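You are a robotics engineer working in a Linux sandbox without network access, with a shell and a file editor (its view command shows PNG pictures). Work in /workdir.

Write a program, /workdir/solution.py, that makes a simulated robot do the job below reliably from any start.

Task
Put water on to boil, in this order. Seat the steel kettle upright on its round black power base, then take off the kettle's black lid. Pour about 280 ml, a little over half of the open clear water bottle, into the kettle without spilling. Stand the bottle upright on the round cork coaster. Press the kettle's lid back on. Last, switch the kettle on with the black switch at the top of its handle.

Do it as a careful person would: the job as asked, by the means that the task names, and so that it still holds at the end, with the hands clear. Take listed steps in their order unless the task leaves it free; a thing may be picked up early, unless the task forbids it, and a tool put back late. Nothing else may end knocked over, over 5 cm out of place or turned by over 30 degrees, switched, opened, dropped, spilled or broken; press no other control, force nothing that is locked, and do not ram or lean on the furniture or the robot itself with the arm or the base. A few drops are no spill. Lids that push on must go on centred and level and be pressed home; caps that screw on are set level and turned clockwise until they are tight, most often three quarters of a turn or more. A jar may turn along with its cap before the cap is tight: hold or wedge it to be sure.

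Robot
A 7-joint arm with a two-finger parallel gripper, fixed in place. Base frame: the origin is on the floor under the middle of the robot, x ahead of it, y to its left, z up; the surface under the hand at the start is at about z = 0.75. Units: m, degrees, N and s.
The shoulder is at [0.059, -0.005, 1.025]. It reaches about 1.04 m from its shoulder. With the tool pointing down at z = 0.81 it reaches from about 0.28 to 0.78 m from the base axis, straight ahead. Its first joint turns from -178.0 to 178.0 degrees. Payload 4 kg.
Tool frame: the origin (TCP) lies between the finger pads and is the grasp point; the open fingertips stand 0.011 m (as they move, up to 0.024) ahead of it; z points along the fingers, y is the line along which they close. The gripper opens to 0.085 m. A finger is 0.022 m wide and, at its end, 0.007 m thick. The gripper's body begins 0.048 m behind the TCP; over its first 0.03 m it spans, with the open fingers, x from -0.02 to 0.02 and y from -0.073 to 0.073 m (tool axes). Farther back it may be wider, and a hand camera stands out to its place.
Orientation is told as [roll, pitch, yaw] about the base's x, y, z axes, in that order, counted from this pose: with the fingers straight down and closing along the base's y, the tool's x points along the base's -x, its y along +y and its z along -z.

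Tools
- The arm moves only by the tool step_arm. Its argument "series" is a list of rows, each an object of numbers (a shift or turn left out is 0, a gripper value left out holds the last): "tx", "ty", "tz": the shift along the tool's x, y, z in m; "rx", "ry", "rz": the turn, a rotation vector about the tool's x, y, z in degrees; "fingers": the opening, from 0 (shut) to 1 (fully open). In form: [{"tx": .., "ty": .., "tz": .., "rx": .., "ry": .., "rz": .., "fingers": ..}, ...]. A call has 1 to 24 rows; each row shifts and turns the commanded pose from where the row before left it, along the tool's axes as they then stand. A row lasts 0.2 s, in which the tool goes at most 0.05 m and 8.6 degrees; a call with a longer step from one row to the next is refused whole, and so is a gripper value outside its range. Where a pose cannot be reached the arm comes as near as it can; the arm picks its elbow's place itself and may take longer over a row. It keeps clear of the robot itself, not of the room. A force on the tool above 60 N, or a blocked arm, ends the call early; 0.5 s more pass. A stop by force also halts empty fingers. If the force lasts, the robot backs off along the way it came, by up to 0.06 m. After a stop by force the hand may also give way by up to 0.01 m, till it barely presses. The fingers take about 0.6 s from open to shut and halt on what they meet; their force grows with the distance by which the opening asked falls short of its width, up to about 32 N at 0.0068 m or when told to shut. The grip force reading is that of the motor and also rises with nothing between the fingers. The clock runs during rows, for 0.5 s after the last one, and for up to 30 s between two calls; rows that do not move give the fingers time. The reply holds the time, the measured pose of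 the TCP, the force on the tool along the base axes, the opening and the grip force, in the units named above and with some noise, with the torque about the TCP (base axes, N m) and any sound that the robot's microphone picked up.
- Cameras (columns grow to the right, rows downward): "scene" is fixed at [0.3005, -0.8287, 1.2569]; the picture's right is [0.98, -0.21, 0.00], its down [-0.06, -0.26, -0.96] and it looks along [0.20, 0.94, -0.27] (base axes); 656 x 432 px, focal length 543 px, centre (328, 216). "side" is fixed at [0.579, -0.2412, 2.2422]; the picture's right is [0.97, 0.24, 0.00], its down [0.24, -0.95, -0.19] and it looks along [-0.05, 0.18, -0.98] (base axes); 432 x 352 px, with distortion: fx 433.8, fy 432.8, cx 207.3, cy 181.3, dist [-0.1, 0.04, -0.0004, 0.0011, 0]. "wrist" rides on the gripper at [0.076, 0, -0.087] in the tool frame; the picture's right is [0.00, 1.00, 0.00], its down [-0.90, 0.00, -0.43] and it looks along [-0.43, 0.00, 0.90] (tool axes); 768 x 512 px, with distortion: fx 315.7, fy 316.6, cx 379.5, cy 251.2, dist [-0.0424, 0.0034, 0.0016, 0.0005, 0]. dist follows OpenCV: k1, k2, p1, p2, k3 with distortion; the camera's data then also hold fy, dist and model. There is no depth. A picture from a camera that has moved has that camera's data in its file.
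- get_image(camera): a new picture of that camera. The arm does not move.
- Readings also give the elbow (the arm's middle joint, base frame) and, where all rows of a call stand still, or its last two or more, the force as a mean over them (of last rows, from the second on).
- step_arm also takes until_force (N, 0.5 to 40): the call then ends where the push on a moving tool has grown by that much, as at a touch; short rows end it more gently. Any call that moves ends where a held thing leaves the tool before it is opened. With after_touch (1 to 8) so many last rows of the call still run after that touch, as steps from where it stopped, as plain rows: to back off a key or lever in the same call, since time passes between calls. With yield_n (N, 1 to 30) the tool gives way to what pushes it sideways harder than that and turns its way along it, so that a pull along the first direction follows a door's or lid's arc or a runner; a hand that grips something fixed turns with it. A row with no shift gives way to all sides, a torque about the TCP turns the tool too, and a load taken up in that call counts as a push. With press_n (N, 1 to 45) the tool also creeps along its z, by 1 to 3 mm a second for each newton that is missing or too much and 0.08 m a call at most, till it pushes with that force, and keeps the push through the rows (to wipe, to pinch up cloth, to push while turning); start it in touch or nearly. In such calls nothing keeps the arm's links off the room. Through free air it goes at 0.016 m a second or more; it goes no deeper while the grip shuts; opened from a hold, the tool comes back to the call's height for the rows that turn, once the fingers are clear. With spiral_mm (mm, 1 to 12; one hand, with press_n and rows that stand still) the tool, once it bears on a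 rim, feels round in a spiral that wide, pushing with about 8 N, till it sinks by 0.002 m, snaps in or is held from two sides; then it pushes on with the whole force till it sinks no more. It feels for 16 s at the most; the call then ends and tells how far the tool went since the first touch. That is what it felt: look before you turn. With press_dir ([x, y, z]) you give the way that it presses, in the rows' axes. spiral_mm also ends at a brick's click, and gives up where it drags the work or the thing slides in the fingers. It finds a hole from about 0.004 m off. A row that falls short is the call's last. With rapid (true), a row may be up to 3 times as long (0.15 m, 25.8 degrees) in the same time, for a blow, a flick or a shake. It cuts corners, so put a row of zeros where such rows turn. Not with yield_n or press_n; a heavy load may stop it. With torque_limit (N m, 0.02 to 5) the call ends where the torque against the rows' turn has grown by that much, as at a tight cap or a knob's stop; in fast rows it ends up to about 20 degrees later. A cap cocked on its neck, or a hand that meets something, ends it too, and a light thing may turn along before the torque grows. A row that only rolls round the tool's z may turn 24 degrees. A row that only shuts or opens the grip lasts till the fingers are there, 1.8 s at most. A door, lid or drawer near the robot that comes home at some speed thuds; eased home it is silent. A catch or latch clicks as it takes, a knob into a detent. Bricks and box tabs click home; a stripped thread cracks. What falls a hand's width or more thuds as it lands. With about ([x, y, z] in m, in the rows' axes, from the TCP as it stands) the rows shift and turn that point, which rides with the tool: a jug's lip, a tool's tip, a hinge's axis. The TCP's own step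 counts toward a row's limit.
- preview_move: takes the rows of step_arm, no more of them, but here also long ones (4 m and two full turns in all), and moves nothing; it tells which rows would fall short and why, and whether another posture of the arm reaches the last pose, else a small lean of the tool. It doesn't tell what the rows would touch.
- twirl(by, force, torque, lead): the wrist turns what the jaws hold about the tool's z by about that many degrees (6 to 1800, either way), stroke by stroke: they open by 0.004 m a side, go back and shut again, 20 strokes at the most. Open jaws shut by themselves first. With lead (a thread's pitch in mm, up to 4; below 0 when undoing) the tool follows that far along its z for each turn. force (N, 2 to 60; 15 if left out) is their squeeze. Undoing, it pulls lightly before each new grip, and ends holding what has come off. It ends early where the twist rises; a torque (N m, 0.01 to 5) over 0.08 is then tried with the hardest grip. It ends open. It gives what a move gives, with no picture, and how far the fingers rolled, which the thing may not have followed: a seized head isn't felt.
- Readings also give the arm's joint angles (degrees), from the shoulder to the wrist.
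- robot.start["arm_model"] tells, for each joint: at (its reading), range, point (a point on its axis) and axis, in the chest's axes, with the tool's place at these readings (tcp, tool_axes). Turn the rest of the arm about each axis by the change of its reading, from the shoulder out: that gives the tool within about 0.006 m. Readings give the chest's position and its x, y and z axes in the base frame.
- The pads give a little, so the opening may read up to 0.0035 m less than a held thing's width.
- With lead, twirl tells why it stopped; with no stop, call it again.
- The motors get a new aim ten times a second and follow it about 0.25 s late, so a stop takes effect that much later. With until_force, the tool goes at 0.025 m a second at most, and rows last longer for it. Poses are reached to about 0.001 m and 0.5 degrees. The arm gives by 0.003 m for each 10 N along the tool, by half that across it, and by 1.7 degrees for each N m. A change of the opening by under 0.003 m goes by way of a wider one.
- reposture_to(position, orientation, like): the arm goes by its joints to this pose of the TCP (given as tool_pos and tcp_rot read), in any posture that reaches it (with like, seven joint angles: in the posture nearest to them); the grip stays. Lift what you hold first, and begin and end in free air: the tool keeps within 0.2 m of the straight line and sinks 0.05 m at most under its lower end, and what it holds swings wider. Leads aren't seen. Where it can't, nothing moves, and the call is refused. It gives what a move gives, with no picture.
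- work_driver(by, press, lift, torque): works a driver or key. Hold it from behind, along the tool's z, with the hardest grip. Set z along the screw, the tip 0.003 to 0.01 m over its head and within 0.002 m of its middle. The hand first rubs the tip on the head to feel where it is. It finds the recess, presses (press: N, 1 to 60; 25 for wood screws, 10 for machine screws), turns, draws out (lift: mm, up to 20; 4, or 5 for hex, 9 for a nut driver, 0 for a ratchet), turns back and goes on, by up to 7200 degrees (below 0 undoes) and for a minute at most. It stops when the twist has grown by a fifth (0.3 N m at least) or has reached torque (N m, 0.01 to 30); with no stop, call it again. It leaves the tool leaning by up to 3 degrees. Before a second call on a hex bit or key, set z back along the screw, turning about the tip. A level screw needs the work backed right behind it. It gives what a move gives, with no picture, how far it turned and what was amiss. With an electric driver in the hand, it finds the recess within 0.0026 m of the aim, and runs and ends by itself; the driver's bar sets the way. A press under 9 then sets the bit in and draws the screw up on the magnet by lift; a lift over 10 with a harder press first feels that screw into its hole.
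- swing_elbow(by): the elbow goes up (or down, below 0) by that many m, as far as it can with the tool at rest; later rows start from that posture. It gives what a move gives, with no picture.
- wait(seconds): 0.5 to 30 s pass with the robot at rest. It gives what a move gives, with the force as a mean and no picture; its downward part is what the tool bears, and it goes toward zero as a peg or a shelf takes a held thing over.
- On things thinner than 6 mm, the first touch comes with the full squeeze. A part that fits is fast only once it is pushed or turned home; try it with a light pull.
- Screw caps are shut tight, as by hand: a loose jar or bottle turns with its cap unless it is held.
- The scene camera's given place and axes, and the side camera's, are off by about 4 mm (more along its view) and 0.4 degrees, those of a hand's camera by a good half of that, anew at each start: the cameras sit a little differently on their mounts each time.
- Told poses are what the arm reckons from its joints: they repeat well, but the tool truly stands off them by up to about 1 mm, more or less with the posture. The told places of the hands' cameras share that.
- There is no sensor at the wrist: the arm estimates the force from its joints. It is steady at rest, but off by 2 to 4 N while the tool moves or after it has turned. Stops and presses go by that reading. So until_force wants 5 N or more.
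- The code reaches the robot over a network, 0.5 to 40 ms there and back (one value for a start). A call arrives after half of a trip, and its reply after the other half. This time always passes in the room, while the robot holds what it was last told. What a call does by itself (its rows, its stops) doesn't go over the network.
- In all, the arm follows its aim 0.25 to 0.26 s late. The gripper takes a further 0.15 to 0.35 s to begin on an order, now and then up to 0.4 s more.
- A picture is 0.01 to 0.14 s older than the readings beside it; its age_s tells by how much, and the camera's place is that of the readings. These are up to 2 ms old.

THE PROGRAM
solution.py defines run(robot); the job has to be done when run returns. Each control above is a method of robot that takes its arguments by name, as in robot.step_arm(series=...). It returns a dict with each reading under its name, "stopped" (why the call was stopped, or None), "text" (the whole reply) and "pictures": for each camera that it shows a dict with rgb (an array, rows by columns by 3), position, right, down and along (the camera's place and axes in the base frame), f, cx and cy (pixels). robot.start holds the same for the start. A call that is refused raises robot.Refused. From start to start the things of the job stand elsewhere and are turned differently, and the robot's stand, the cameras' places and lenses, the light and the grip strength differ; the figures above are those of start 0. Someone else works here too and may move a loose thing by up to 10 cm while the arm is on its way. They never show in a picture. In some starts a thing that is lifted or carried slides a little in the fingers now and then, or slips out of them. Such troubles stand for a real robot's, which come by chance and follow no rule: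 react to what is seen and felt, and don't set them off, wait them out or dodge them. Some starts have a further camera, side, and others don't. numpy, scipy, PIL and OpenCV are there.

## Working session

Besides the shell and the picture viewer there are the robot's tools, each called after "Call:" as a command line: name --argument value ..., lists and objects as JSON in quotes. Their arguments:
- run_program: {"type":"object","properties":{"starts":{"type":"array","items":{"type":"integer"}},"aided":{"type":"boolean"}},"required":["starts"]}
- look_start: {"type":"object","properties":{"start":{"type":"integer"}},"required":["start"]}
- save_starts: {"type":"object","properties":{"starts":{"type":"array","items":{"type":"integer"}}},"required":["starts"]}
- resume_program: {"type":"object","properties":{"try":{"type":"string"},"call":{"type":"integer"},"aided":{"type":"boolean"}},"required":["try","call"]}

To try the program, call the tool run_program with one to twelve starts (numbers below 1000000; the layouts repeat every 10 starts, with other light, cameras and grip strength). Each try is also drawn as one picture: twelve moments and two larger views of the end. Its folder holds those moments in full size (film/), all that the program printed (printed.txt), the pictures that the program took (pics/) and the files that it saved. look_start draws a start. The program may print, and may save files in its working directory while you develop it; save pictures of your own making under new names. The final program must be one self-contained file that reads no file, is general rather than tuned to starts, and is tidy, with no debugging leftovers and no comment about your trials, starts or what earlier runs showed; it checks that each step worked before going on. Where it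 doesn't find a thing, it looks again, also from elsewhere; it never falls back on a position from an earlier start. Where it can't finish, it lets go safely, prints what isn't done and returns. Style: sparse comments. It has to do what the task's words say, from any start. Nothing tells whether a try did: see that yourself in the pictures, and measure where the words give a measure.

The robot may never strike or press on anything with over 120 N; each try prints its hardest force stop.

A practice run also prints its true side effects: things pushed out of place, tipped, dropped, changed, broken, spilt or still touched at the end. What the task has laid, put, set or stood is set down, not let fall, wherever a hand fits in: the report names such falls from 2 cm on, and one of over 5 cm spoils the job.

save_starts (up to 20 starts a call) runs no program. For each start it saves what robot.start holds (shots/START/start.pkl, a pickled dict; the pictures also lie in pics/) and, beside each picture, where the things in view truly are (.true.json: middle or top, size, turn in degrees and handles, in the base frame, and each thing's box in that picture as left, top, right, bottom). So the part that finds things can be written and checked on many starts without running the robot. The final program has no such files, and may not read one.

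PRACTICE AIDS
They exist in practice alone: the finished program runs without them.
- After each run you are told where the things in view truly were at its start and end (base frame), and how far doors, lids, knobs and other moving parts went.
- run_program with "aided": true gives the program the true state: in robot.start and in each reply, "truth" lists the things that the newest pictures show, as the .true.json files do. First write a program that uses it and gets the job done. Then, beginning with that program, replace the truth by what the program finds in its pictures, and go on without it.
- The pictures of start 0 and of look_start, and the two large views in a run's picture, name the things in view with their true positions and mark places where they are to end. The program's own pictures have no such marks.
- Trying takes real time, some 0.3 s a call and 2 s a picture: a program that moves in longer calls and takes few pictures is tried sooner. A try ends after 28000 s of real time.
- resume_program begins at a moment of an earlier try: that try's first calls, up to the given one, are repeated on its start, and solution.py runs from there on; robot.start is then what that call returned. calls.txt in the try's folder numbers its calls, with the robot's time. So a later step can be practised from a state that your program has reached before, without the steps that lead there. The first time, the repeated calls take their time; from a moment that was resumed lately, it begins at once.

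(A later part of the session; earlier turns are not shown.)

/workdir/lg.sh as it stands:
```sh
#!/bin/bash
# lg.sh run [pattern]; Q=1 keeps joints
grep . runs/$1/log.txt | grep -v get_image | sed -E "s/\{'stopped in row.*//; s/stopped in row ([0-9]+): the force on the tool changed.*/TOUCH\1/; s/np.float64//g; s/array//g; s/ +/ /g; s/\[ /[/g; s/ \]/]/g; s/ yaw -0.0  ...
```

```bash
cd /workdir && cat src/a_geom.py src/b_shapes.py src/c_vision.py
```

```text
"""Put water on to boil: seat the kettle, open it, pour, close it and switch it on."""
from collections import namedtuple
from contextlib import suppress
from copy import copy
from itertools import product
from types import SimpleNamespace

import cv2
import numpy as np
from scipy import ndimage
from scipy.spatial.transform import Rotation

TABLE = 0.75


class Setback(Exception):
    """A step did not work out."""


class OutOfReach(Setback):
    """No safe way was found for the arm."""


# ---- Geometry: poses are 4 x 4 matrices, lengths are in m and angles in degrees ----

def shift(x=0.0, y=0.0, z=0.0):
    pose = np.eye(4)
    pose[:3, 3] = x, y, z
    return pose


def turn(x=0.0, y=0.0, z=0.0):
    pose = np.eye(4)
    pose[:3, :3] = cv2.Rodrigues(np.radians([x, y, z]))[0]
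    return pose


def frame(origin, axes):
    pose = shift(*origin)
    pose[:3, :3] = Rotation.from_matrix(np.transpose(axes)).as_matrix()
    return pose


def inverse(pose):
    return np.linalg.inv(pose)


def apply(pose, points):
    return np.asarray(points, float) @ pose[:3, :3].T + pose[:3, 3]


def wrap(angle):
    return (angle + 180) % 360 - 180


def yaw_of(pose):
    return np.degrees(np.arctan2(-pose[0, 1], pose[1, 1]))


def tilt_of(pose):
    return np.degrees(np.arccos(np.clip(pose[2, 2], -1, 1)))


def bearing(pose):
    return np.degrees(np.arctan2(pose[1, 3], pose[0, 3]))


def apart(a, b):
    return np.linalg.norm(a[:2, 3] - b[:2, 3])


def turn_between(a, b):
    return Rotation.from_matrix(np.swapaxes(a[..., :3, :3], -1, -2) @ b[..., :3, :3]).as_rotvec(degrees=True)


def strides(a, b, length, angle):
    """How many moves of at most this length and angle lead from one pose to the other."""
    return np.maximum(np.linalg.norm((b - a)[..., :3, 3], axis=-1) / length,
                      np.linalg.norm(turn_between(a, b), axis=-1) / angle)


def between(a, b, share):
    pose = a + share * (b - a)
    pose[..., :3, :3] = a[..., :3, :3] @ Rotation.from_rotvec(share * turn_between(a, b), degrees=True).as_matrix()
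    return pose


def at_height(pose, z):
    return shift(z=z - pose[2, 3]) @ pose


def upright(pose, yaw=None):
    return shift(*pose[:3, 3]) @ turn(z=yaw_of(pose) if yaw is None else yaw)


def hand(heading, lean):
    """The tool leaning from straight down toward a heading, with its camera on top."""
    return turn(z=heading) @ turn(y=-lean) @ turn(x=180)


def circles(*sections, count=48):
    """Points on level circles round the z axis, each given as (radius, z)."""
    a = np.linspace(0, 2 * np.pi, count, endpoint=False)
    return np.vstack([np.c_[r * np.cos(a), r * np.sin(a), np.full(count, z)] for r, z in sections])


def box(xs, ys, zs):
    return np.array(list(product(xs, ys, zs)), float)
# ---- The things: z is a thing's axis, from its foot; x points to the kettle's handle ----

# A shape is a list of convex parts. The outline of a part with edge=True is looked for in
# pictures; any other part only hides those listed before it.
Part = namedtuple("Part", "points edge")

BASE_TOP = 0.013
COASTER_TOP = 0.006
KETTLE_RIM = 0.165
LID_SEAT = shift(z=0.136)
COCKED = shift(0.018, 0, 0.014) @ turn(y=-24)
SWITCH_PIVOT = shift(0.0795, 0, 0.179) @ turn(y=8.5)
BOTTLE_LIP = (0.0125, 0.209)
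NECK_RING = 0.1973
WATER_RADIUS = 0.0292
BOTTLE_ML = 472

# Cross-sections of the handle: outer x and z, inner x and z, half width.
HANDLE = [(0.0572, 0.1622, 0.0631, 0.1471, 0.0187), (0.0719, 0.1745, 0.0747, 0.1543, 0.0192),
          (0.0913, 0.1773, 0.0859, 0.1578, 0.0194), (0.1079, 0.1677, 0.0912, 0.1556, 0.0180),
          (0.1115, 0.1462, 0.0954, 0.1384, 0.0148), (0.1086, 0.1039, 0.0941, 0.1050, 0.0131),
          (0.1033, 0.0613, 0.0899, 0.0646, 0.0123), (0.0907, 0.0355, 0.0802, 0.0453, 0.0119),
          (0.0593, 0.0193, 0.0593, 0.0345, 0.0129)]


def moved(shape, pose):
    return [Part(apply(pose, part.points), part.edge) for part in shape]


def handle_parts():
    a = np.linspace(0, 2 * np.pi, 16, endpoint=False)
    c, s = (np.sign(v) * np.abs(v) ** 0.7 for v in (np.cos(a), np.sin(a)))
    rings = [np.c_[(xo + xi + (xo - xi) * c) / 2, w * s, (zo + zi + (zo - zi) * c) / 2]
             for xo, zo, xi, zi, w in HANDLE]
    return [Part(np.vstack(pair), True) for pair in zip(rings, rings[1:])]


def tip_reach(width):
    """How far the fingertips stand ahead of the TCP at this opening."""
    return np.sqrt(0.057 ** 2 - (width / 2 - 0.006) ** 2) - 0.0328


def pad_faces(width):
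    tip = tip_reach(width)
    ends = [(0.0109, tip - 0.0374), (0.0109, tip - 0.0042), (0.0095, tip - 0.0013), (0.0063, tip - 0.0001)]
    pad = [Part(np.vstack([box((-x, x), (width / 2, width / 2 + 0.0016), (z,)) for x, z in ends]), True)]
    return pad + moved(pad, turn(z=180))


def gripper_parts(width):
    y, z = width / 2, tip_reach(width)
    link = box((-0.016, 0.016), (y + 0.001, y + 0.038), (z - 0.039, z - 0.06))
    finger = [Part(box((-0.012, 0.012), (y, y + 0.013), (z, z - 0.045)), False),
              Part(np.vstack([link, box((-0.022, 0.022), (0.008, 0.07), (-0.07, -0.09))]), False)]
    palm = Part(box((-0.014, 0.02), (-0.035, 0.035), (-0.047, -0.09)), False)
    return finger + moved(finger, turn(z=180)) + [palm]


def stripes(*lines):
    """Spots that tell a thing's turn, from lines (start, end, weight); bright ones weigh above 0."""
    points = np.vstack([np.linspace(start, end, 8) for start, end, _ in lines])
    weights = np.repeat([weight for *_, weight in lines], 8)
    return np.vstack([points, points * [1, -1, 1]]), np.tile(weights, 2)


SWITCH_SHAPE = [Part(box((-0.002, 0.028), (-0.0105, 0.0105), (0.0038, 0.0066)), True)]
LID_SHAPE = [Part(circles((0.046, 0.002), (0.052, 0.028)), False),
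             Part(circles((0.0589, 0.0299), (0.0593, 0.0335), (0.0524, 0.0386)), True),
             Part(np.vstack([box((-0.008,), (-0.013, 0.013), (0.043, 0.050)),
                             box((0.032,), (-0.0145, 0.0145), (0.044, 0.052)),
                             box((0.058,), (-0.016, 0.016), (0.038, 0.047))]), True),
             Part(box((-0.07, -0.046), (-0.03, 0.03), (0.022, 0.038)), False)]
BODY_SHAPE = [Part(circles((0.0539, 0.0007), (0.0545, 0.008), (0.0545, 0.014)), True), *handle_parts(),
              Part(circles((0.0555, 0.02), (0.0555, KETTLE_RIM - 0.002)), False),
              Part(box((0.073, 0.088), (-0.012, 0.012), (0.17, 0.1806)), True), *moved(SWITCH_SHAPE, SWITCH_PIVOT)]
MOUTH_SHAPE = [Part(circles((0.054, KETTLE_RIM)), True),
               Part(box((-0.07, -0.04), (-0.04, 0.04), (0.158, KETTLE_RIM)), False)]
DARK_SHAPE = [Part(circles((0.05, KETTLE_RIM)), False), *handle_parts()]
BOTTLE_SHAPE = [Part(circles((0.0295, 0.0), (0.0295, 0.154), BOTTLE_LIP), False),
                Part(circles((0.0152, NECK_RING - 0.0024), (0.0154, NECK_RING + 0.0024)), True)]

HANDLE_STRIPES = stripes(((0.07, 0.004, 0.172), (0.103, 0.004, 0.172), -1),
                         ((0.07, 0.014, 0.167), (0.1, 0.014, 0.167), -1),
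                         ((0.103, 0.004, 0.14), (0.097, 0.004, 0.06), -1),
                         ((0.075, 0.028, 0.172), (0.103, 0.028, 0.172), 1))
LID_STRIPES = stripes(((-0.025, 0.009, 0.047), (0.04, 0.011, 0.051), 1),
                      ((-0.03, 0.018, 0.042), (0.035, 0.02, 0.042), -1),
                      ((-0.056, 0.0, 0.033), (-0.055, 0.013, 0.033), 0.5))
HANDLE_COLUMNS = [(0.072, 0.022, 0.18), (0.094, 0.02, 0.185)]


class Thing:
    """A thing is first sought by a level ring of its tint: (height, inner radius, outer radius).

    Columns (x, radius, top) stand for it in planning; play is how far it may slide in the fingers.
    """

    def __init__(self, name, shape, tint, ring, columns=(), marks=None, play=None):
        self.name, self.shape, self.tint, self.ring = name, shape, tint, ring
        self.columns, self.marks, self.play = columns, marks, play
        self.slack = (0.01, 0.01, 0.002, 0, 0, 3) if marks else (0.01, 0.01, 0, 0, 0, 0)


BASE = Thing("base", [Part(circles((0.0524, 0.0093), (0.0524, BASE_TOP)), True)], "black", (BASE_TOP, 0, 0.053))
COASTER = Thing("coaster", [Part(circles((0.0503, 0.0007), (0.0503, COASTER_TOP)), True)], "cork",
                (COASTER_TOP, 0, 0.05))
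BOTTLE = Thing("bottle", BOTTLE_SHAPE, "blue", (NECK_RING, 0.012, 0.0165), [(0, 0.03, 0.18), (0, 0.016, 0.21)],
               play=(0, 0, 0.008, 1, 3, 0))
LID = Thing("lid", LID_SHAPE, "black", (0.033, 0, 0.059), [(0, 0.06, 0.053)], LID_STRIPES,
            play=(0.005, 0.001, 0.004, 2, 5, 1))
KETTLE = Thing("kettle", BODY_SHAPE + moved(LID_SHAPE, LID_SEAT), "black", (0.169, 0, 0.059),
               [(0, 0.06, 0.19), *HANDLE_COLUMNS], HANDLE_STRIPES, play=(0.001, 0.004, 0.006, 4, 3, 4))
OPEN_KETTLE = Thing("open kettle", BODY_SHAPE + MOUTH_SHAPE, "black", (KETTLE_RIM, 0, 0.054),
                    [(0, 0.058, KETTLE_RIM), *HANDLE_COLUMNS], HANDLE_STRIPES)

# What each thing is to be set on, and how high it then stands over that one's foot.
SUPPORTS = {KETTLE: (BASE, BASE_TOP), BOTTLE: (COASTER, COASTER_TOP), LID: (OPEN_KETTLE, LID_SEAT[2, 3])}
# ---- Seeing ----

class View:
    """A picture, its camera, and how much each pixel has of the tints that things are known by."""

    def __init__(self, picture):
        self.told = frame(picture["position"], [picture[axis] for axis in ("right", "down", "along")])
        self.pose = self.told
        self.focal = np.array([picture["f"], picture.get("fy", picture["f"])])
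        self.centre = np.array([picture["cx"], picture["cy"]])
        self.dist = picture.get("dist", np.zeros(5))
        rgb = cv2.GaussianBlur(np.asarray(picture["rgb"], np.float32), (0, 0), 0.8)
        self.rgb = rgb / self.table_colour(rgb)
        red, green, blue = self.rgb.transpose(2, 0, 1)
        self.grey = self.rgb.mean(2)
        self.tints = {"black": 1 - np.minimum(self.rgb.max(2), 1.1),
                      "cork": 2 * (red - green) / (self.grey + 0.1),
                      "blue": (blue - np.maximum(red, green)) / (self.grey + 0.3)}
        self.clear = np.ones(self.grey.shape, np.float32)

    @staticmethod
    def table_colour(rgb):
        pixels = rgb[::4, ::4].reshape(-1, 3)
        pale = pixels[pixels.min(1) >= 0.5 * pixels.max(1)]
        bright = pale.sum(1) >= 0.6 * np.percentile(pale.sum(1), 90)
        return np.median(pale[bright], axis=0)

    def flatten(self, points):
        local = (points - self.pose[:3, 3]) @ self.pose[:3, :3]
        return local[..., :2] / np.maximum(local[..., 2:], 0.004)

    def pixels(self, flat):
        k1, k2, p1, p2, k3 = self.dist
        x, y = flat[..., 0], flat[..., 1]
        r = np.minimum(x * x + y * y, 3.0)
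        skew = np.stack([2 * p1 * x * y + p2 * (r + 2 * x * x), 2 * p2 * x * y + p1 * (r + 2 * y * y)], -1)
        gain = 1 + r * (k1 + r * (k2 + r * k3))
        return (flat * gain[..., None] + np.clip(skew, -0.1, 0.1)) * self.focal + self.centre

    def project(self, points):
        return self.pixels(self.flatten(points))

    @staticmethod
    def sample(image, uv):
        return cv2.remap(image, uv.astype(np.float32), None, cv2.INTER_LINEAR)

    def at(self, pose):
        view = copy(self)
        view.pose = pose
        return view

    def without(self, shape):
        """The same view, with what this shape covers marked as not seen."""
        view = copy(self)
        view.clear = self.clear.copy()
        for part in shape:
            if self.faces(part):
                hull = cv2.convexHull(np.clip(self.project(part.points), -30000, 30000).astype(np.int32))
                cv2.fillConvexPoly(view.clear, hull, 0)
                cv2.polylines(view.clear, [hull], True, 0, 5)
        return view

    def shows_turn(self, thing, place):
        return not thing.marks or self.sample(self.clear, self.project(apply(place, thing.marks[:1]))).mean() > 0.4

    def faces(self, part):
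        return (part.points.mean(0) - self.pose[:3, 3]) @ self.pose[:3, 2] > 0.005

    def outline(self, shape):
        """Points in space on a shape's outline, and the outward normals there in the picture."""
        polygons, points, normals, owners = [], [], [], []
        for index, part in enumerate(shape):
            flat = self.flatten(part.points)
            order = cv2.convexHull(flat.astype(np.float32), returnPoints=False).ravel()
            corners, ends = flat[order], part.points[order]
            sides = np.roll(corners, -1, 0) - corners
            lengths = np.linalg.norm(sides, axis=1) + 1e-9
            outward = np.c_[sides[:, 1], -sides[:, 0]] / lengths[:, None]
            polygons.append((outward, (outward * corners).sum(1)))
            if part.edge:
                run = np.cumsum(lengths)
                at = np.linspace(0, run[-1], int(np.clip(run[-1] * self.focal[0] / 3, 4, 400)), endpoint=False)
                side = np.searchsorted(run, at, side="right")
                share = 1 - (run[side] - at) / lengths[side]
                points.append(ends[side] + (np.roll(ends, -1, 0) - ends)[side] * share[:, None])
                normals.append(outward[side])
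                owners.append(np.full(len(at), index))
        points, normals, owners = np.vstack(points), np.vstack(normals), np.concatenate(owners)
        beside = self.flatten(points) + normals * 2 / self.focal
        keep = np.ones(len(points), bool)
        for index, (outward, offset) in enumerate(polygons):
            covers = owners != index if shape[index].edge else owners < index
            keep &= ~(covers & (beside @ outward.T < offset).all(1))
        return points[keep], normals[keep]

    def edges(self, shape, tint, reach):
        """Pairs outline points with the nearest fall of the tint; also counts the points in sight."""
        points, normals = self.outline(shape)
        ahead = (points - self.pose[:3, 3]) @ self.pose[:3, 2] > 0.01
        points, normals = points[ahead], normals[ahead]
        if not len(points):
            return points, normals, normals, 0
        uv = self.project(points)
        span = np.clip(reach * self.focal[0] / np.linalg.norm(points - self.pose[:3, 3], axis=1), 2.5, 60)
        steps = np.arange(-np.ceil(span.max()) - 2, np.ceil(span.max()) + 3)
        line = uv[:, None] + steps[:, None] * normals[:, None]
        clear = ndimage.minimum_filter1d(self.sample(self.clear, line), 5, axis=1) > 0.99
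        fall = -np.gradient(self.sample(self.tints[tint], line), axis=1) * clear
        peaks = fall * (fall >= ndimage.maximum_filter1d(fall, 3, axis=1)) * (np.abs(steps) <= span[:, None])
        best = (peaks * np.exp(-(steps / span[:, None]) ** 2))[:, 1:-1].argmax(1) + 1
        rows = np.arange(len(best))
        before, top, after = (fall[rows, best + k] for k in (-1, 0, 1))
        offset = steps[best] + 0.5 * (after - before) / np.maximum(2 * top - before - after, 1e-6)
        in_sight = clear[:, len(steps) // 2]
        good = in_sight & (peaks[rows, best] > 0.04)
        return points[good], normals[good], (uv + normals * offset[:, None])[good], in_sight.sum()


Fit = namedtuple("Fit", "pose share count")


def fit(sights, pose, slack, reach=0.01, about=(0, 0, 0)):
    """Pull outlines onto edges; sights lists (view, shape, tint), all shapes sharing the pose.

    slack is how far the pose may be off: x, y, z and the turns about them, through the point about.
    Returns the pose, the share of the outline in sight that lies on an edge, and that many points.
    """
    slack = np.array(slack, float)
    free = np.flatnonzero(slack)
    pivot = shift(*about)
    views = [view for view, *_ in sights]

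    def posed(values):
        full = np.zeros(6)
        full[free] = values * slack[free]
        return pose @ pivot @ shift(*full[:3]) @ turn(*full[3:]) @ inverse(pivot)

    values = np.zeros(len(free))
    for scale in (1, 1, 0.7, 0.5, 0.3, 0.2, 0.1, 0.1):
        now = posed(values)
        found = [view.edges(moved(shape, now), tint, reach * scale) for view, shape, tint in sights]
        # An outline is good to a pixel, and to the 0.6 mm by which the shapes may be off.
        doubts = [np.hypot(1, 0.0006 * view.focal[0] / np.linalg.norm(points - view.pose[:3, 3], axis=1))
                  for view, (points, *_) in zip(views, found)]

        def misses(trial):
            change = posed(trial) @ inverse(now)
            return np.concatenate([((view.project(apply(change, points)) - uv) * normals).sum(1) / doubt
                                   for view, doubt, (points, normals, uv, _) in zip(views, doubts, found)])

        miss = misses(values)
        if len(miss) < 8:
            return Fit(now, 0.0, 0)
        slopes = np.stack([(misses(values + step) - miss) / 0.01 for step in 0.01 * np.eye(len(free))], 1)
        step = np.zeros(len(free))
        for _ in range(6):
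            left = miss + slopes @ step
            weights = 0.2 / (1 + (left / max(0.7, 1.5 * np.median(np.abs(left)))) ** 2)
            weighted = slopes.T * weights
            step = -np.linalg.solve(weighted @ slopes + np.eye(len(free)), weighted @ miss + values)
        values = values + step
    count = int((np.abs(misses(values)) < 1.35).sum())
    return Fit(posed(values), count / sum(entry[3] for entry in found), count)


# The values of a tint at which a pixel begins to count for it, and counts fully.
TINT_RANGE = {"black": (0.35, 0.6), "cork": (0.2, 0.5), "blue": (0.12, 0.35)}
WORKSPACE = ((0.1, 1.05), (-0.7, 0.7))


def plane_grid(bounds, cell, z):
    x, y = np.meshgrid(*(np.arange(low, high, cell) for low, high in bounds), indexing="ij")
    return np.stack([x, y, np.full_like(x, z)], -1)


def disc_scores(views, thing, grid, cell):
    """For each place: how much more of the tint the thing's disc has there than its surroundings."""
    _, inner, outer = thing.ring
    size = int((outer + 0.014) / cell)
    radius = cell * np.hypot(*np.mgrid[-size:size + 1, -size:size + 1])
    disc = (radius >= inner) & (radius <= outer)
    around = ((radius > outer + 0.003) & (radius < outer + 0.014)) | (radius < inner - 0.003)
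    tinted, seen = np.zeros((2, *grid.shape[:2]))
    for view in views:
        uv = view.project(grid)
        clear = view.sample(view.clear, uv)
        tinted += clear * np.interp(view.sample(view.tints[thing.tint], uv), TINT_RANGE[thing.tint], (0, 1))
        seen += clear

    def share(area, doubt):
        kernel = area / area.sum()
        return (cv2.filter2D(tinted, -1, kernel) + 0.05 * doubt) / (cv2.filter2D(seen, -1, kernel) + 0.05)

    return share(disc, 0) - share(around, 1)


def likeness(views, thing, pose):
    bounds = [(middle - 0.08, middle + 0.081) for middle in pose[:2, 3]]
    return disc_scores(views, thing, plane_grid(bounds, 0.002, pose[2, 3] + thing.ring[0]), 0.002)[38:43, 38:43].max()


def likely_turns(views, pose, marks):
    """The pose, also turned in the few ways that put its marks on the right shades."""
    if not marks:
        return [pose]
    points, weights = marks
    yaws = np.arange(-180, 180, 1.5)
    places = np.array([apply(pose @ turn(z=yaw), points) for yaw in yaws])
    score = np.zeros(len(yaws))
    for view in views:
        uv = view.project(places)
        clear = view.sample(view.clear, uv)
        light = np.log(np.clip(view.sample(view.grey, uv), 0.03, 0.8) + 0.1)
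        score += (clear * (light - (clear * light).sum() / (clear.sum() + 1e-6))) @ weights
    score = ndimage.gaussian_filter1d(score, 2, mode="wrap")
    peaks = np.flatnonzero(score >= ndimage.maximum_filter1d(score, 13, mode="wrap"))
    return [pose] + [pose @ turn(z=yaws[peak]) for peak in peaks[np.argsort(-score[peaks])][:4]]


def refine(views, thing, pose, slack=None, reach=0.008, about=(0, 0, 0)):
    """Fit a thing; unless a slack is given it is taken to stand, and a miss in height to be the camera's."""
    found = fit([(view, thing.shape, thing.tint) for view in views], pose, slack or thing.slack, reach, about)
    return found if slack else found._replace(pose=at_height(found.pose, pose[2, 3]))


def merit(found):
    return found.share * found.count


def surest(*fits):
    sure = [found for found in fits if found and found.share > 0.55 and found.count > 15]
    return max(sure, key=merit, default=None)


def seek(views, thing, near, radius):
    """The best fit of a thing that stands round a place, as high as that; None if nothing looks like it."""
    cell = 0.002
    bounds = [(middle - radius - 0.08, middle + radius + 0.08) for middle in near[:2, 3]]
    grid = plane_grid(bounds, cell, near[2, 3] + thing.ring[0])
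    scores = disc_scores(views, thing, grid, cell)
    scores[np.linalg.norm(grid[..., :2] - near[:2, 3], axis=2) > radius] = -1
    best, best_mark = None, 0.0
    for _ in range(3):
        index = np.unravel_index(scores.argmax(), scores.shape)
        score = scores[index]
        if score < max(0.25, best_mark):
            break
        scores[np.linalg.norm(grid - grid[index], axis=2) < 0.04] = -1
        pose = shift(*grid[index][:2], near[2, 3]) @ turn(z=yaw_of(near))
        found = surest(*(refine(views, thing, turned) for turned in likely_turns(views, pose, thing.marks)))
        if found and score * found.share > best_mark:
            best, best_mark = found, score * found.share
    return best


def water_level(view, bottle):
    """How high the greenish edge of the water stands on the far wall of the bottle; None if it does not show."""
    levels, angles = np.arange(0.04, 0.15, 0.0005), np.radians(np.linspace(-60, 60, 61))
    arc = WATER_RADIUS * np.c_[np.cos(angles), np.sin(angles), 0 * angles]
    colour = np.log(view.sample(view.rgb, view.project(apply(bottle, [arc + (0, 0, z) for z in levels]))) + 0.05)
    fall = np.median(ndimage.gaussian_filter(colour[..., 0] - colour[..., 1], (3, 2), order=(1, 0)), axis=1)
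    level = levels[fall.argmax()]
    return level if fall.max() > max(0.004, 2 * fall[np.abs(levels - level) > 0.006].max()) else None


def clutter_map(views, radius):
    """Places on the table, and how far from bare it looks round each in the view that shows it best."""
    cell = 0.004
    grid = plane_grid(WORKSPACE, cell, TABLE)
    disc = cv2.getStructuringElement(cv2.MORPH_ELLIPSE, (2 * int(radius / cell) + 1,) * 2)
    maps = []
    for view in views:
        uv = view.project(grid)
        colour = np.log(cv2.GaussianBlur(view.sample(view.rgb, uv), (0, 0), 1) + 0.05)
        light = colour.mean(2)
        uneven = 10 * np.hypot(*np.gradient(light)) + 2 * np.ptp(colour, axis=2) + np.abs(light) ** 2
        maps.append(cv2.dilate(np.where(view.sample(view.clear, uv) > 0.99, uneven, 9), disc))
    return grid[::7, ::7].reshape(-1, 3), np.min(maps, 0)[::7, ::7].ravel()
```

```bash
cd /workdir && ls runs/029_start139 && ./lg.sh 029_start139 'lid|Setb|left' | head -50
```

```text
calls.txt
film
film.png
log.pkl
log.txt
pics
printed.txt
solution.py
 grip kettle [1v .82/224 1v .86/234] slid [-1.5 .6 1.4] rot [-. . .2] tilt .5 ERR [1.8 3.6 -2.] dyaw .3 tt 0
 grip kettle [1v .87/237 1v .91/247] slid [-1.1 .3 1.8] rot [.4 .4 -.2] tilt .3 ERR [.2 2.5 -2.1] dyaw -.2 tt 0
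 grip kettle [1v .93/251 1v .96/258] slid [-.7 .3 1.6] rot [.6 .2 -.9] tilt .5 ERR [.7 2.9 -.8] dyaw -.1 tt 1
 grip kettle [1v .89/237 1v .93/248] slid [-.1 .4 1.4] rot [.9 .1 -1.9] tilt .8 ERR [-.1 3.2 -.9] dyaw .1 tt 1
 grip kettle [1v .91/247 1v .93/251] slid [.1 .3 1.8] rot [1.1 .2 -2.1] tilt .2 ERR [.3 2.3 -1.] dyaw -.6 tt 0
 grip lid [1v 1.00/70 1v 1.00/70] slid [. 1.1 .9] rot [-. . -.5] tilt .4 ERR [2.6 1.7 -.7] dyaw -.0 tt 0
 grip lid [1v 1.00/92 1v 1.00/92] slid [. 1. 1.] rot [.1 -. -.5] tilt .4 ERR [2.1 1.7 -.7] dyaw .0 tt 0
 grip lid [1v 1.00/68 1v 1.00/68] slid [.1 1.3 1.1] rot [-.5 -.1 -.5] tilt 1.0 ERR [2.7 1.5 -.8] dyaw -.5 tt 1
 grip lid [1v 1.00/93 1v 1.00/93] slid [.3 1.1 1.2] rot [-.2 -. -.5] tilt .2 ERR [2.4 1.5 -.9] dyaw .0 tt 1
 #52 t88.9 step12 p[.6623 .2202 .8812] F[-1.1 -1.8 -2.] w0.0000/20 T[.826 .186 .774]/15/170 thud stopped in row 10: the held thing left the tool; the 
Setback: the arm stopped: stopped in row 10: the held thing left the tool; the commanded pose is now the measured one.
 obs lid [1v .00/0 ..23.. 1v .86/19] [.7805 .0089 .75] yaw 91.2 ERR [-45.6 -172.7 3.] dyaw 77.2 tt 172
Setback: the lid was not seen clearly.
 obs lid False [3v .30/59 ..48.. 3v .17/26] [.7606 -.0059 .75] yaw 150.0 ERR [-67.5 -188.7 3.] dyaw 136.0 tt 172
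 obs lid False [1v .21/12 ..22.. 3v .26/37] [.7606 -.0059 .75] yaw 150.0 ERR [-67.5 -188.7 3.] dyaw 136.0 tt 172
 obs lid False [1v .38/25 ..31.. 3v .13/21] [.7606 -.0059 .75] yaw 150.0 ERR [-67.5 -188.7 3.] dyaw 136.0 tt 172
 obs lid False [1v .13/9 ..21.. 3v .27/29] [.7606 -.0059 .75] yaw 150.0 ERR [-67.5 -188.7 3.] dyaw 136.0 tt 172
 obs lid False [1v .23/13 ..22.. 3v .23/34] [.7606 -.0059 .75] yaw 150.0 ERR [-67.5 -188.7 3.] dyaw 136.0 tt 172
Setback: the lid was not seen clearly.
 obs lid False [3v .33/62 ..48.. 3v .16/24] [.7606 -.0059 .75] yaw 150.0 ERR [-67.5 -188.7 3.] dyaw 136.0 tt 172
 obs lid False [1v .26/15 ..22.. 3v .24/37] [.7606 -.0059 .75] yaw 150.0 ERR [-67.5 -188.7 3.] dyaw 136.0 tt 172
 obs lid False [1v .42/27 ..32.. 3v .16/25] [.7606 -.0059 .75] yaw 150.0 ERR [-67.5 -188.7 3.] dyaw 136.0 tt 172
 obs lid [1v .25/17 ..23.. 1v .82/54] [.8268 .181 .75] yaw 149.8 ERR [-1.3 -1.8 3.] dyaw 135.8 tt 172
 grip bottle [1v .96/184 1v 1.00/191] slid [-1.2 -.6 .6] rot [-. -. -.] tilt .4 ERR [3.7 . .] tt 0
 grip bottle [1v .98/187 1v 1.00/191] slid [-1.2 -.6 .7] rot [.2 .2 -.] tilt .2 ERR [3.1 .3 -.4] tt 0
 grip bottle [1v .96/184 1v 1.00/191] slid [-1.2 -.6 .7] rot [.5 .3 -.] tilt .2 ERR [2.8 1.5 -.3] tt 0
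 grip bottle [1v .97/186 1v .99/191] slid [-1.2 -.6 .9] rot [.9 .3 -.] tilt 39.6 ERR [3.3 1. -.7] tt 40
 grip bottle [1v .88/169 1v .95/181] slid [-1.2 -.6 1.4] rot [1.1 .3 -.] tilt 87.7 ERR [3.8 -.6 .6] tt 89
 grip bottle [1v .97/185 1v .97/186] slid [-1.2 -.6 .7] rot [.2 .2 -.] tilt .9 ERR [3.1 1.8 -.9] tt 1
 grip bottle [1v .94/191 1v .96/195] slid [-1. -.6 2.9] rot [. -3.5 -.] tilt 3.9 ERR [3.2 -5.4 -1.5] tt 1
 grip bottle [1v .95/195 1v .96/196] slid [-1. -.6 2.6] rot [.1 -4. -.] tilt 4.1 ERR [-1.7 -6.8 -.9] tt 1
 grip bottle [1v .97/197 1v .97/198] slid [-1. -.6 3.] rot [.3 -3.8 .] tilt .5 ERR [-1.5 -5.9 -1.2] tt 3
 obs lid False [1v .80/49 ..11.. 3v .41/62] [.8268 .181 .75] yaw 149.8 ERR [-1.3 -1.8 3.] dyaw 135.8 tt 172
 obs lid [1v .75/42 ..17.. 1v .92/22] [.8268 .181 .75] yaw 149.8 ERR [-1.3 -1.8 3.] dyaw 135.8 tt 172
 obs lid False [1v .56/51 ..11.. 3v .42/77] [.8268 .181 .75] yaw 149.8 ERR [-1.3 -1.8 3.] dyaw 135.8 tt 172
 obs lid [1v .74/45 ..23.. 1v 1.00/17] [.8268 .181 .75] yaw 149.8 ERR [-1.3 -1.8 3.] dyaw 135.8 tt 172
 obs lid False [1v .56/51 ..11.. 3v .38/70] [.8268 .181 .75] yaw 149.8 ERR [-1.3 -1.8 3.] dyaw 135.8 tt 172
 obs lid False [1v .74/45 ..22.. 3v .46/11] [.8268 .181 .75] yaw 149.8 ERR [-1.3 -1.8 3.] dyaw 135.8 tt 172
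 obs lid [1v .67/37 ..18.. 1v .89/17] [.8268 .181 .75] yaw 149.8 ERR [-1.3 -1.8 3.] dyaw 135.8 tt 172
 obs lid False [1v .55/50 ..11.. 3v .38/71] [.8268 .181 .75] yaw 149.8 ERR [-1.3 -1.8 3.] dyaw 135.8 tt 172
 obs lid [1v .72/44 ..23.. 1v .88/15] [.8268 .181 .75] yaw 149.8 ERR [-1.3 -1.8 3.] dyaw 135.8 tt 172
 obs lid False [1v .54/49 ..11.. 3v .41/75] [.8268 .181 .75] yaw 149.8 ERR [-1.3 -1.8 3.] dyaw 135.8 tt 172
 obs lid False [1v .74/45 ..22.. 3v .46/11] [.8268 .181 .75] yaw 149.8 ERR [-1.3 -1.8 3.] dyaw 135.8 tt 172
 obs lid [1v .71/39 ..18.. 1v 1.00/12] [.8268 .181 .75] yaw 149.8 ERR [-1.3 -1.8 3.] dyaw 135.8 tt 172
Setback: the lid was not where it had been seen.
 obs lid False [1v .84/51 ..16.. 3v .00/0] [.8268 .181 .75] yaw 149.8 ERR [-1.3 -1.8 3.] dyaw 135.8 tt 172
 obs lid [1v .79/44 ..18.. 1v .96/23] [.8268 .181 .75] yaw 149.8 ERR [-1.3 -1.8 3.] dyaw 135.8 tt 172
 obs lid False [1v .55/50 ..11.. 3v .39/72] [.8268 .181 .75] yaw 149.8 ERR [-1.3 -1.8 3.] dyaw 135.8 tt 172
 obs lid False [1v .70/43 ..22.. 3v .55/11] [.8268 .181 .75] yaw 149.8 ERR [-1.3 -1.8 3.] dyaw 135.8 tt 172
 obs lid [1v .71/39 ..17.. 1v .90/18] [.8268 .181 .75] yaw 149.8 ERR [-1.3 -1.8 3.] dyaw 135.8 tt 172
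```

```bash
cd /workdir && cp -r src src_bak6 && cat build.sh && ./build.sh && wc -l solution.py && cat dbg.py mkexp.py && cat e4.py
```

```text
#!/bin/bash
cd /workdir; python3 - "$@" <<'P'
import glob,sys
s='\n\n'.join(open(f).read() for f in sorted(glob.glob('src/[a-y]_*.py')))
open('main.py','w').write(s)
open('solution.py','w').write(s+''.join('\n\n'+open(f).read() for f in sys.argv[1:]))
P
1508 solution.py
# ===== DEBUG (not part of the final program) =====
import time as _time, traceback as _tb, sys as _sys
np.set_printoptions(suppress=True, linewidth=200, precision=4)
_T = {}; _S = SimpleNamespace(n=0, t=0, job=None, last={}, pics=0, what=None)
def _true(thing):
    try:
        if thing in (KETTLE, OPEN_KETTLE):
            k, s = _T['steel kettle'], _T['kettle switch']
            A = np.array([(0.0275,0,0.089),(0.1005,0,0.105),(0.0795,0,0.179)]); B = np.array([k['centre'],k['handles'][0],s['pivot']])
            if k['tilt'] == 0:
                return shift(*k['centre']) @ turn(z=k['yaw']) @ shift(-0.0275, 0, -0.089)
            R = Rotation.align_vectors(np.vstack([B-B.mean(0),0.1*np.array(s['axis'])]),np.vstack([A-A.mean(0),[0,0.1,0]]))[0].as_matrix()
            return frame(B.mean(0)-R@A.mean(0), R.T)
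        if thing is BASE: return shift(*_T['kettle baseT']['top']) @ shift(z=-BASE_TOP)
        if thing is COASTER: return shift(*_T['coasterT']['top']) @ shift(z=-COASTER_TOP)
        if thing is BOTTLE: return shift(*_T['water bottle']['centre']) @ shift(z=-0.1045)
        if thing is LID:
            l = _T['kettle lid']; return shift(*l['centre']) @ turn(z=l['yaw']) @ shift(-0.0024, 0, -0.026)
    except KeyError:
        return None
def _ps(p): return f"{(p[:3,3]).round(4)} yaw {yaw_of(p):.1f} tilt {tilt_of(p):.1f}"
def _err(thing, p):
    t = _true(thing)
    if t is None: return ''
    c = {BOTTLE: (0, 0, 0.1045), LID: (0.0024, 0, 0.026)}.get(thing, (0, 0, 0))
    name = {BOTTLE: 'water bottle', LID: 'kettle lid', KETTLE: 'steel kettle', OPEN_KETTLE: 'steel kettle'}.get(thing)
    return f" ERR {((apply(p, c) - apply(t, c))*1000).round(1)}" + (f" dyaw {wrap(yaw_of(p)-yaw_of(t)):.1f}" if thing.marks else '') + (f" truetilt {_T[name]['tilt']}" if name else '')
class _Robot:
    def __init__(s, r):
        s.r = r; s.start = r.start; s.Refused = r.Refused; s.take(r.start)
    def take(s, o):
        tr = o.get('truth')
        if isinstance(tr, dict): tr = tr.get('things', tr)
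        for t in tr or []:
            k = t['name'] + ('T' if 'top' in t else ''); p = np.array(t.get('centre', t.get('top')))
            held = _S.job and _S.job.grasp and {KETTLE: ('steel kettle', 'kettle switch', 'kettle lid', 'steel kettleT'), LID: ('kettle lid',), BOTTLE: ('water bottle',)}[_S.job.grasp.thing] or ()
            if k in _S.last and k not in held and (np.linalg.norm(p - _S.last[k]) > 0.004 or (k in ('mug','bottle cap','white tray','saucer') and (p != _S.last[k]).any())): print(f"   !! {k} moved {_S.last[k]} -> {p} tilt {t.get('tilt')} yaw {t.get('yaw')}")
            _T[k] = t; _S.last[k] = p
    def __getattr__(s, name):
        def f(**k):
            o = getattr(s.r, name)(**k); _S.n += 1; _S.t = o.get('t', _S.t); s.take(o)
            if _S.job and _S.job.grasp: _S.what = {KETTLE: 'steel kettle', LID: 'kettle lid', BOTTLE: 'water bottle'}[_S.job.grasp.thing]
            h = _T.get(_S.what); h = f"T{h['centre']}/{h['yaw']:.0f}/{h['tilt']}".replace(',', '') if h else ''
            if 'tool_pos' in o:
                ex = {a: b for a, b in o.items() if a not in ('stopped','text','t','tool_pos','tcp_rot','wrist_force','torque','gripper_width','finger_force','joint angles','elbow','chest position','chest axes','truth','pictures',"joints allow a turn about the tool's z of",'stops so far')}
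                print(f"  #{_S.n} t{o['t']:.1f} {name[:4]}{len(k.get('series', ''))} p{np.round(o['tool_pos'],4)} F{np.round(o['wrist_force'],1)} w{o['gripper_width']:.4f}/{o['finger_force']:.0f} q{np.round(o['joint angles']).astype(int)} {h} {o.get('heard') or ''} {o['stopped'] or ''}")
            else: print(f"  #{_S.n} {name} {k.get('camera','')}")
            return o
        return f
def _wrap(cls, name, after=None, before=None):
    old = getattr(cls, name)
    def f(self, *a, **k):
        if before: before(self, *a)
        r = old(self, *a, **k)
        if after: after(self, r, *a)
        return r
    f.__name__ = name; f.__doc__ = old.__doc__
    setattr(cls, name, f)
_fits = []
_refine = refine
def refine(*a, **k):
    r = _refine(*a, **k); _fits.append(f"{len(a[0])}v {r.share:.2f}/{r.count}"); return r
def _fl():
    s = ' '.join(_fits if len(_fits) < 3 else [_fits[0], f'..{len(_fits)}..', _fits[-1]]); _fits.clear(); return s
def _keep(sc, kind, thing):
    import pickle
    with open('log.pkl', 'ab') as f:
        pickle.dump(dict(n=_S.n, kind=kind, thing=thing.name, places={t.name: p for t, p in sc.places.items()}, errors=sc.errors, tool=sc.arm.pose, width=sc.arm.width, posture=sc.arm.posture,
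                         held=sc.held and sc.held.name, grip=sc.grip, true={t.name: _true(t) for t in (KETTLE, OPEN_KETTLE, LID, BASE, COASTER, BOTTLE)}, told={c: v[1].told for c, v in sc.newest.items()}, T=dict(_T)), f)
_wrap(Scene, 'observe', lambda s, r, th, *a: print(f" observe {th.name} {r} [{_fl()}] " + (_ps(s.places[th]) + _err(th, s.places[th]) if th in s.places else '')), lambda s, th, *a: _keep(s, 'observe', th))
_wrap(Scene, 'stance', lambda s, r, th, *a: print(f" stance {th.name} [{_fl()}] {_ps(r)}{_err(th, r)}"))
def _g(s, r, *a):
    d = _S.job.grasp.grip @ inverse(s.grip); p = s.arm.pose @ inverse(s.grip)
    print(f" grip {s.held.name} {r} [{_fl()}] slid {((s.grip-_S.job.grasp.grip)[:3,3]*1000).round(1)} rot {turn_between(np.eye(4), d).round(1)} tilt {tilt_of(p):.1f}{_err(s.held, p)}")
_wrap(Scene, 'observe_grip', _g, lambda s, *a: _keep(s, 'grip', s.held))
def _c(s, r, f):
    _fl()
    for c, e in s.errors.items(): print(' calib', c, (e[:3,3]*1000).round(1), turn_between(np.eye(4), e).round(2))
    for th, p in s.places.items(): print(' calibrated', th.name, _ps(p), _err(th, p))
_wrap(Scene, 'calibrate', _c)
def _b(s, r):
    d = {k: (v if np.isscalar(v) or k == 'aim' else np.round(v).astype(int) if k == 'posture' else _ps(v) if k in ('spot', 'touch') else f"{yaw_of(v.offset @ v.grip @ turn(x=180)):.0f}/{180-tilt_of(v.grip):.0f}") for k, v in vars(r).items() if k not in ('pose', 'grip', 'ends', 'entry', 'cost') and v is not None}
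    print(f" plan cost {s.costs.min():.2f} of {len(s.costs)} cpu {_time.process_time()-s.t0:.1f} {d}")
_wrap(Search, 'best', _b)
_wrap(Search, '__init__', before=lambda s, *a: setattr(s, 't0', _time.process_time()))
_wrap(Job, '__init__', lambda s, r, *a: setattr(_S, 'job', s))
for _n in ('survey', 'seat_kettle', 'twist_kettle', 'open_kettle', 'pour', 'stand_bottle', 'close_kettle', 'switch_on', 'recover', 'find_astray'):
    if hasattr(Job, _n): _wrap(Job, _n, before=lambda s, *a, n=_n: print(f"== {n} t={_S.t}"))
_run = run
def run(robot):
    import contextlib
    with open('log.txt', 'w', buffering=1) as f, contextlib.redirect_stdout(f):
        try: _run(_Robot(robot))
        except Exception: print(_tb.format_exc())
        print('END t', _S.t, 'calls', _S.n, 'switch', _T.get('kettle switch', {}).get('now'))
    print(''.join(l for l in open('log.txt') if not l.startswith((' ', '==')) or '!!' in l and 'kettle' not in l and 'curtain' not in l)[-700:])
# mkexp.py run call expfile : solution.py that rebuilds the job at that call and runs exp(job, robot)
import sys,os,pickle,base64,zlib
os.system('./build.sh dbg.py')
from rp import *
r=Run(sys.argv[1]);n=int(sys.argv[2]);later=[e for e in r.log if e['n']>=n];e=[e for e in r.log if e['n']<=n][-1]
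if os.environ.get('NEXT'): e=later[0]
st={k:r.start[k] for k in ('arm_model','chest position','chest axes')}
def plain(x): return {k:plain(v) for k,v in x.items()} if isinstance(x,dict) else x.tolist() if isinstance(x,np.ndarray) else x
D=plain(dict(st=st,cams=list(r.start['pictures']),places=e['places'],errors=e['errors'],held=e['held'],grip=e['grip'],T=e['T']))
open('solution.py','a').write(f'''
_D={D!r}
def _run(robot):
    _T.update(_D['T']); s = robot.wait(seconds=0.5)
    robot.start = {{**s, **_D['st'], 'pictures': {{c: robot.get_image(camera=c)['pictures'][c] for c in _D['cams']}}}}
    job = Job(robot); sc = job.scene; TH = {{t.name: t for t in (KETTLE, OPEN_KETTLE, LID, BASE, COASTER, BOTTLE)}}
    for k, p in _D['places'].items(): sc.put(TH[k], np.array(p))
    sc.errors = {{k: np.array(v) for k, v in _D['errors'].items()}}
    if _D['held']:
        sc.held, sc.grip = TH[_D['held']], np.array(_D['grip']); sc.first_grip = sc.grip
        job.grasp = min((g for g, _ in LOOP_GRASPS + BOTTLE_GRASPS + lid_grasps(np.eye(4)) if g.thing is sc.held), key=lambda g: strides(g.grip, sc.grip, .01, 5))
    exp(job, robot)
'''+open(sys.argv[3]).read())
X, LEAN, HEAD, SQ = -0.008, 22, 180, 0
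def exp(job, robot):
    arm, sc = job.arm, job.scene
    g = Grasp(LID, LID_SEAT, shift(X, 0, 0.05) @ hand(HEAD, LEAN), shift(z=-0.07), 0.05, 0.026, SQ)
    job.grasp = g
    arm.move(sc.places[KETTLE] @ LID_SEAT @ g.grip)
    arm.fingers(*closing_widths(g)[1:])
    sc.take(LID, g.grip); arm.move(shift(z=.07) @ arm.pose, speed=.05); job.check_hold()
    with suppress(Setback):
        p = arm.pose
        arm.move(p, shift(-.03, .06) @ p, shift(-.1, .2) @ p, speed=.15)
        arm.move(shift(z=-.18) @ arm.pose, speed=.1)
        arm.move(shift(z=.1) @ arm.pose, speed=.1)
    arm.load(1)
```

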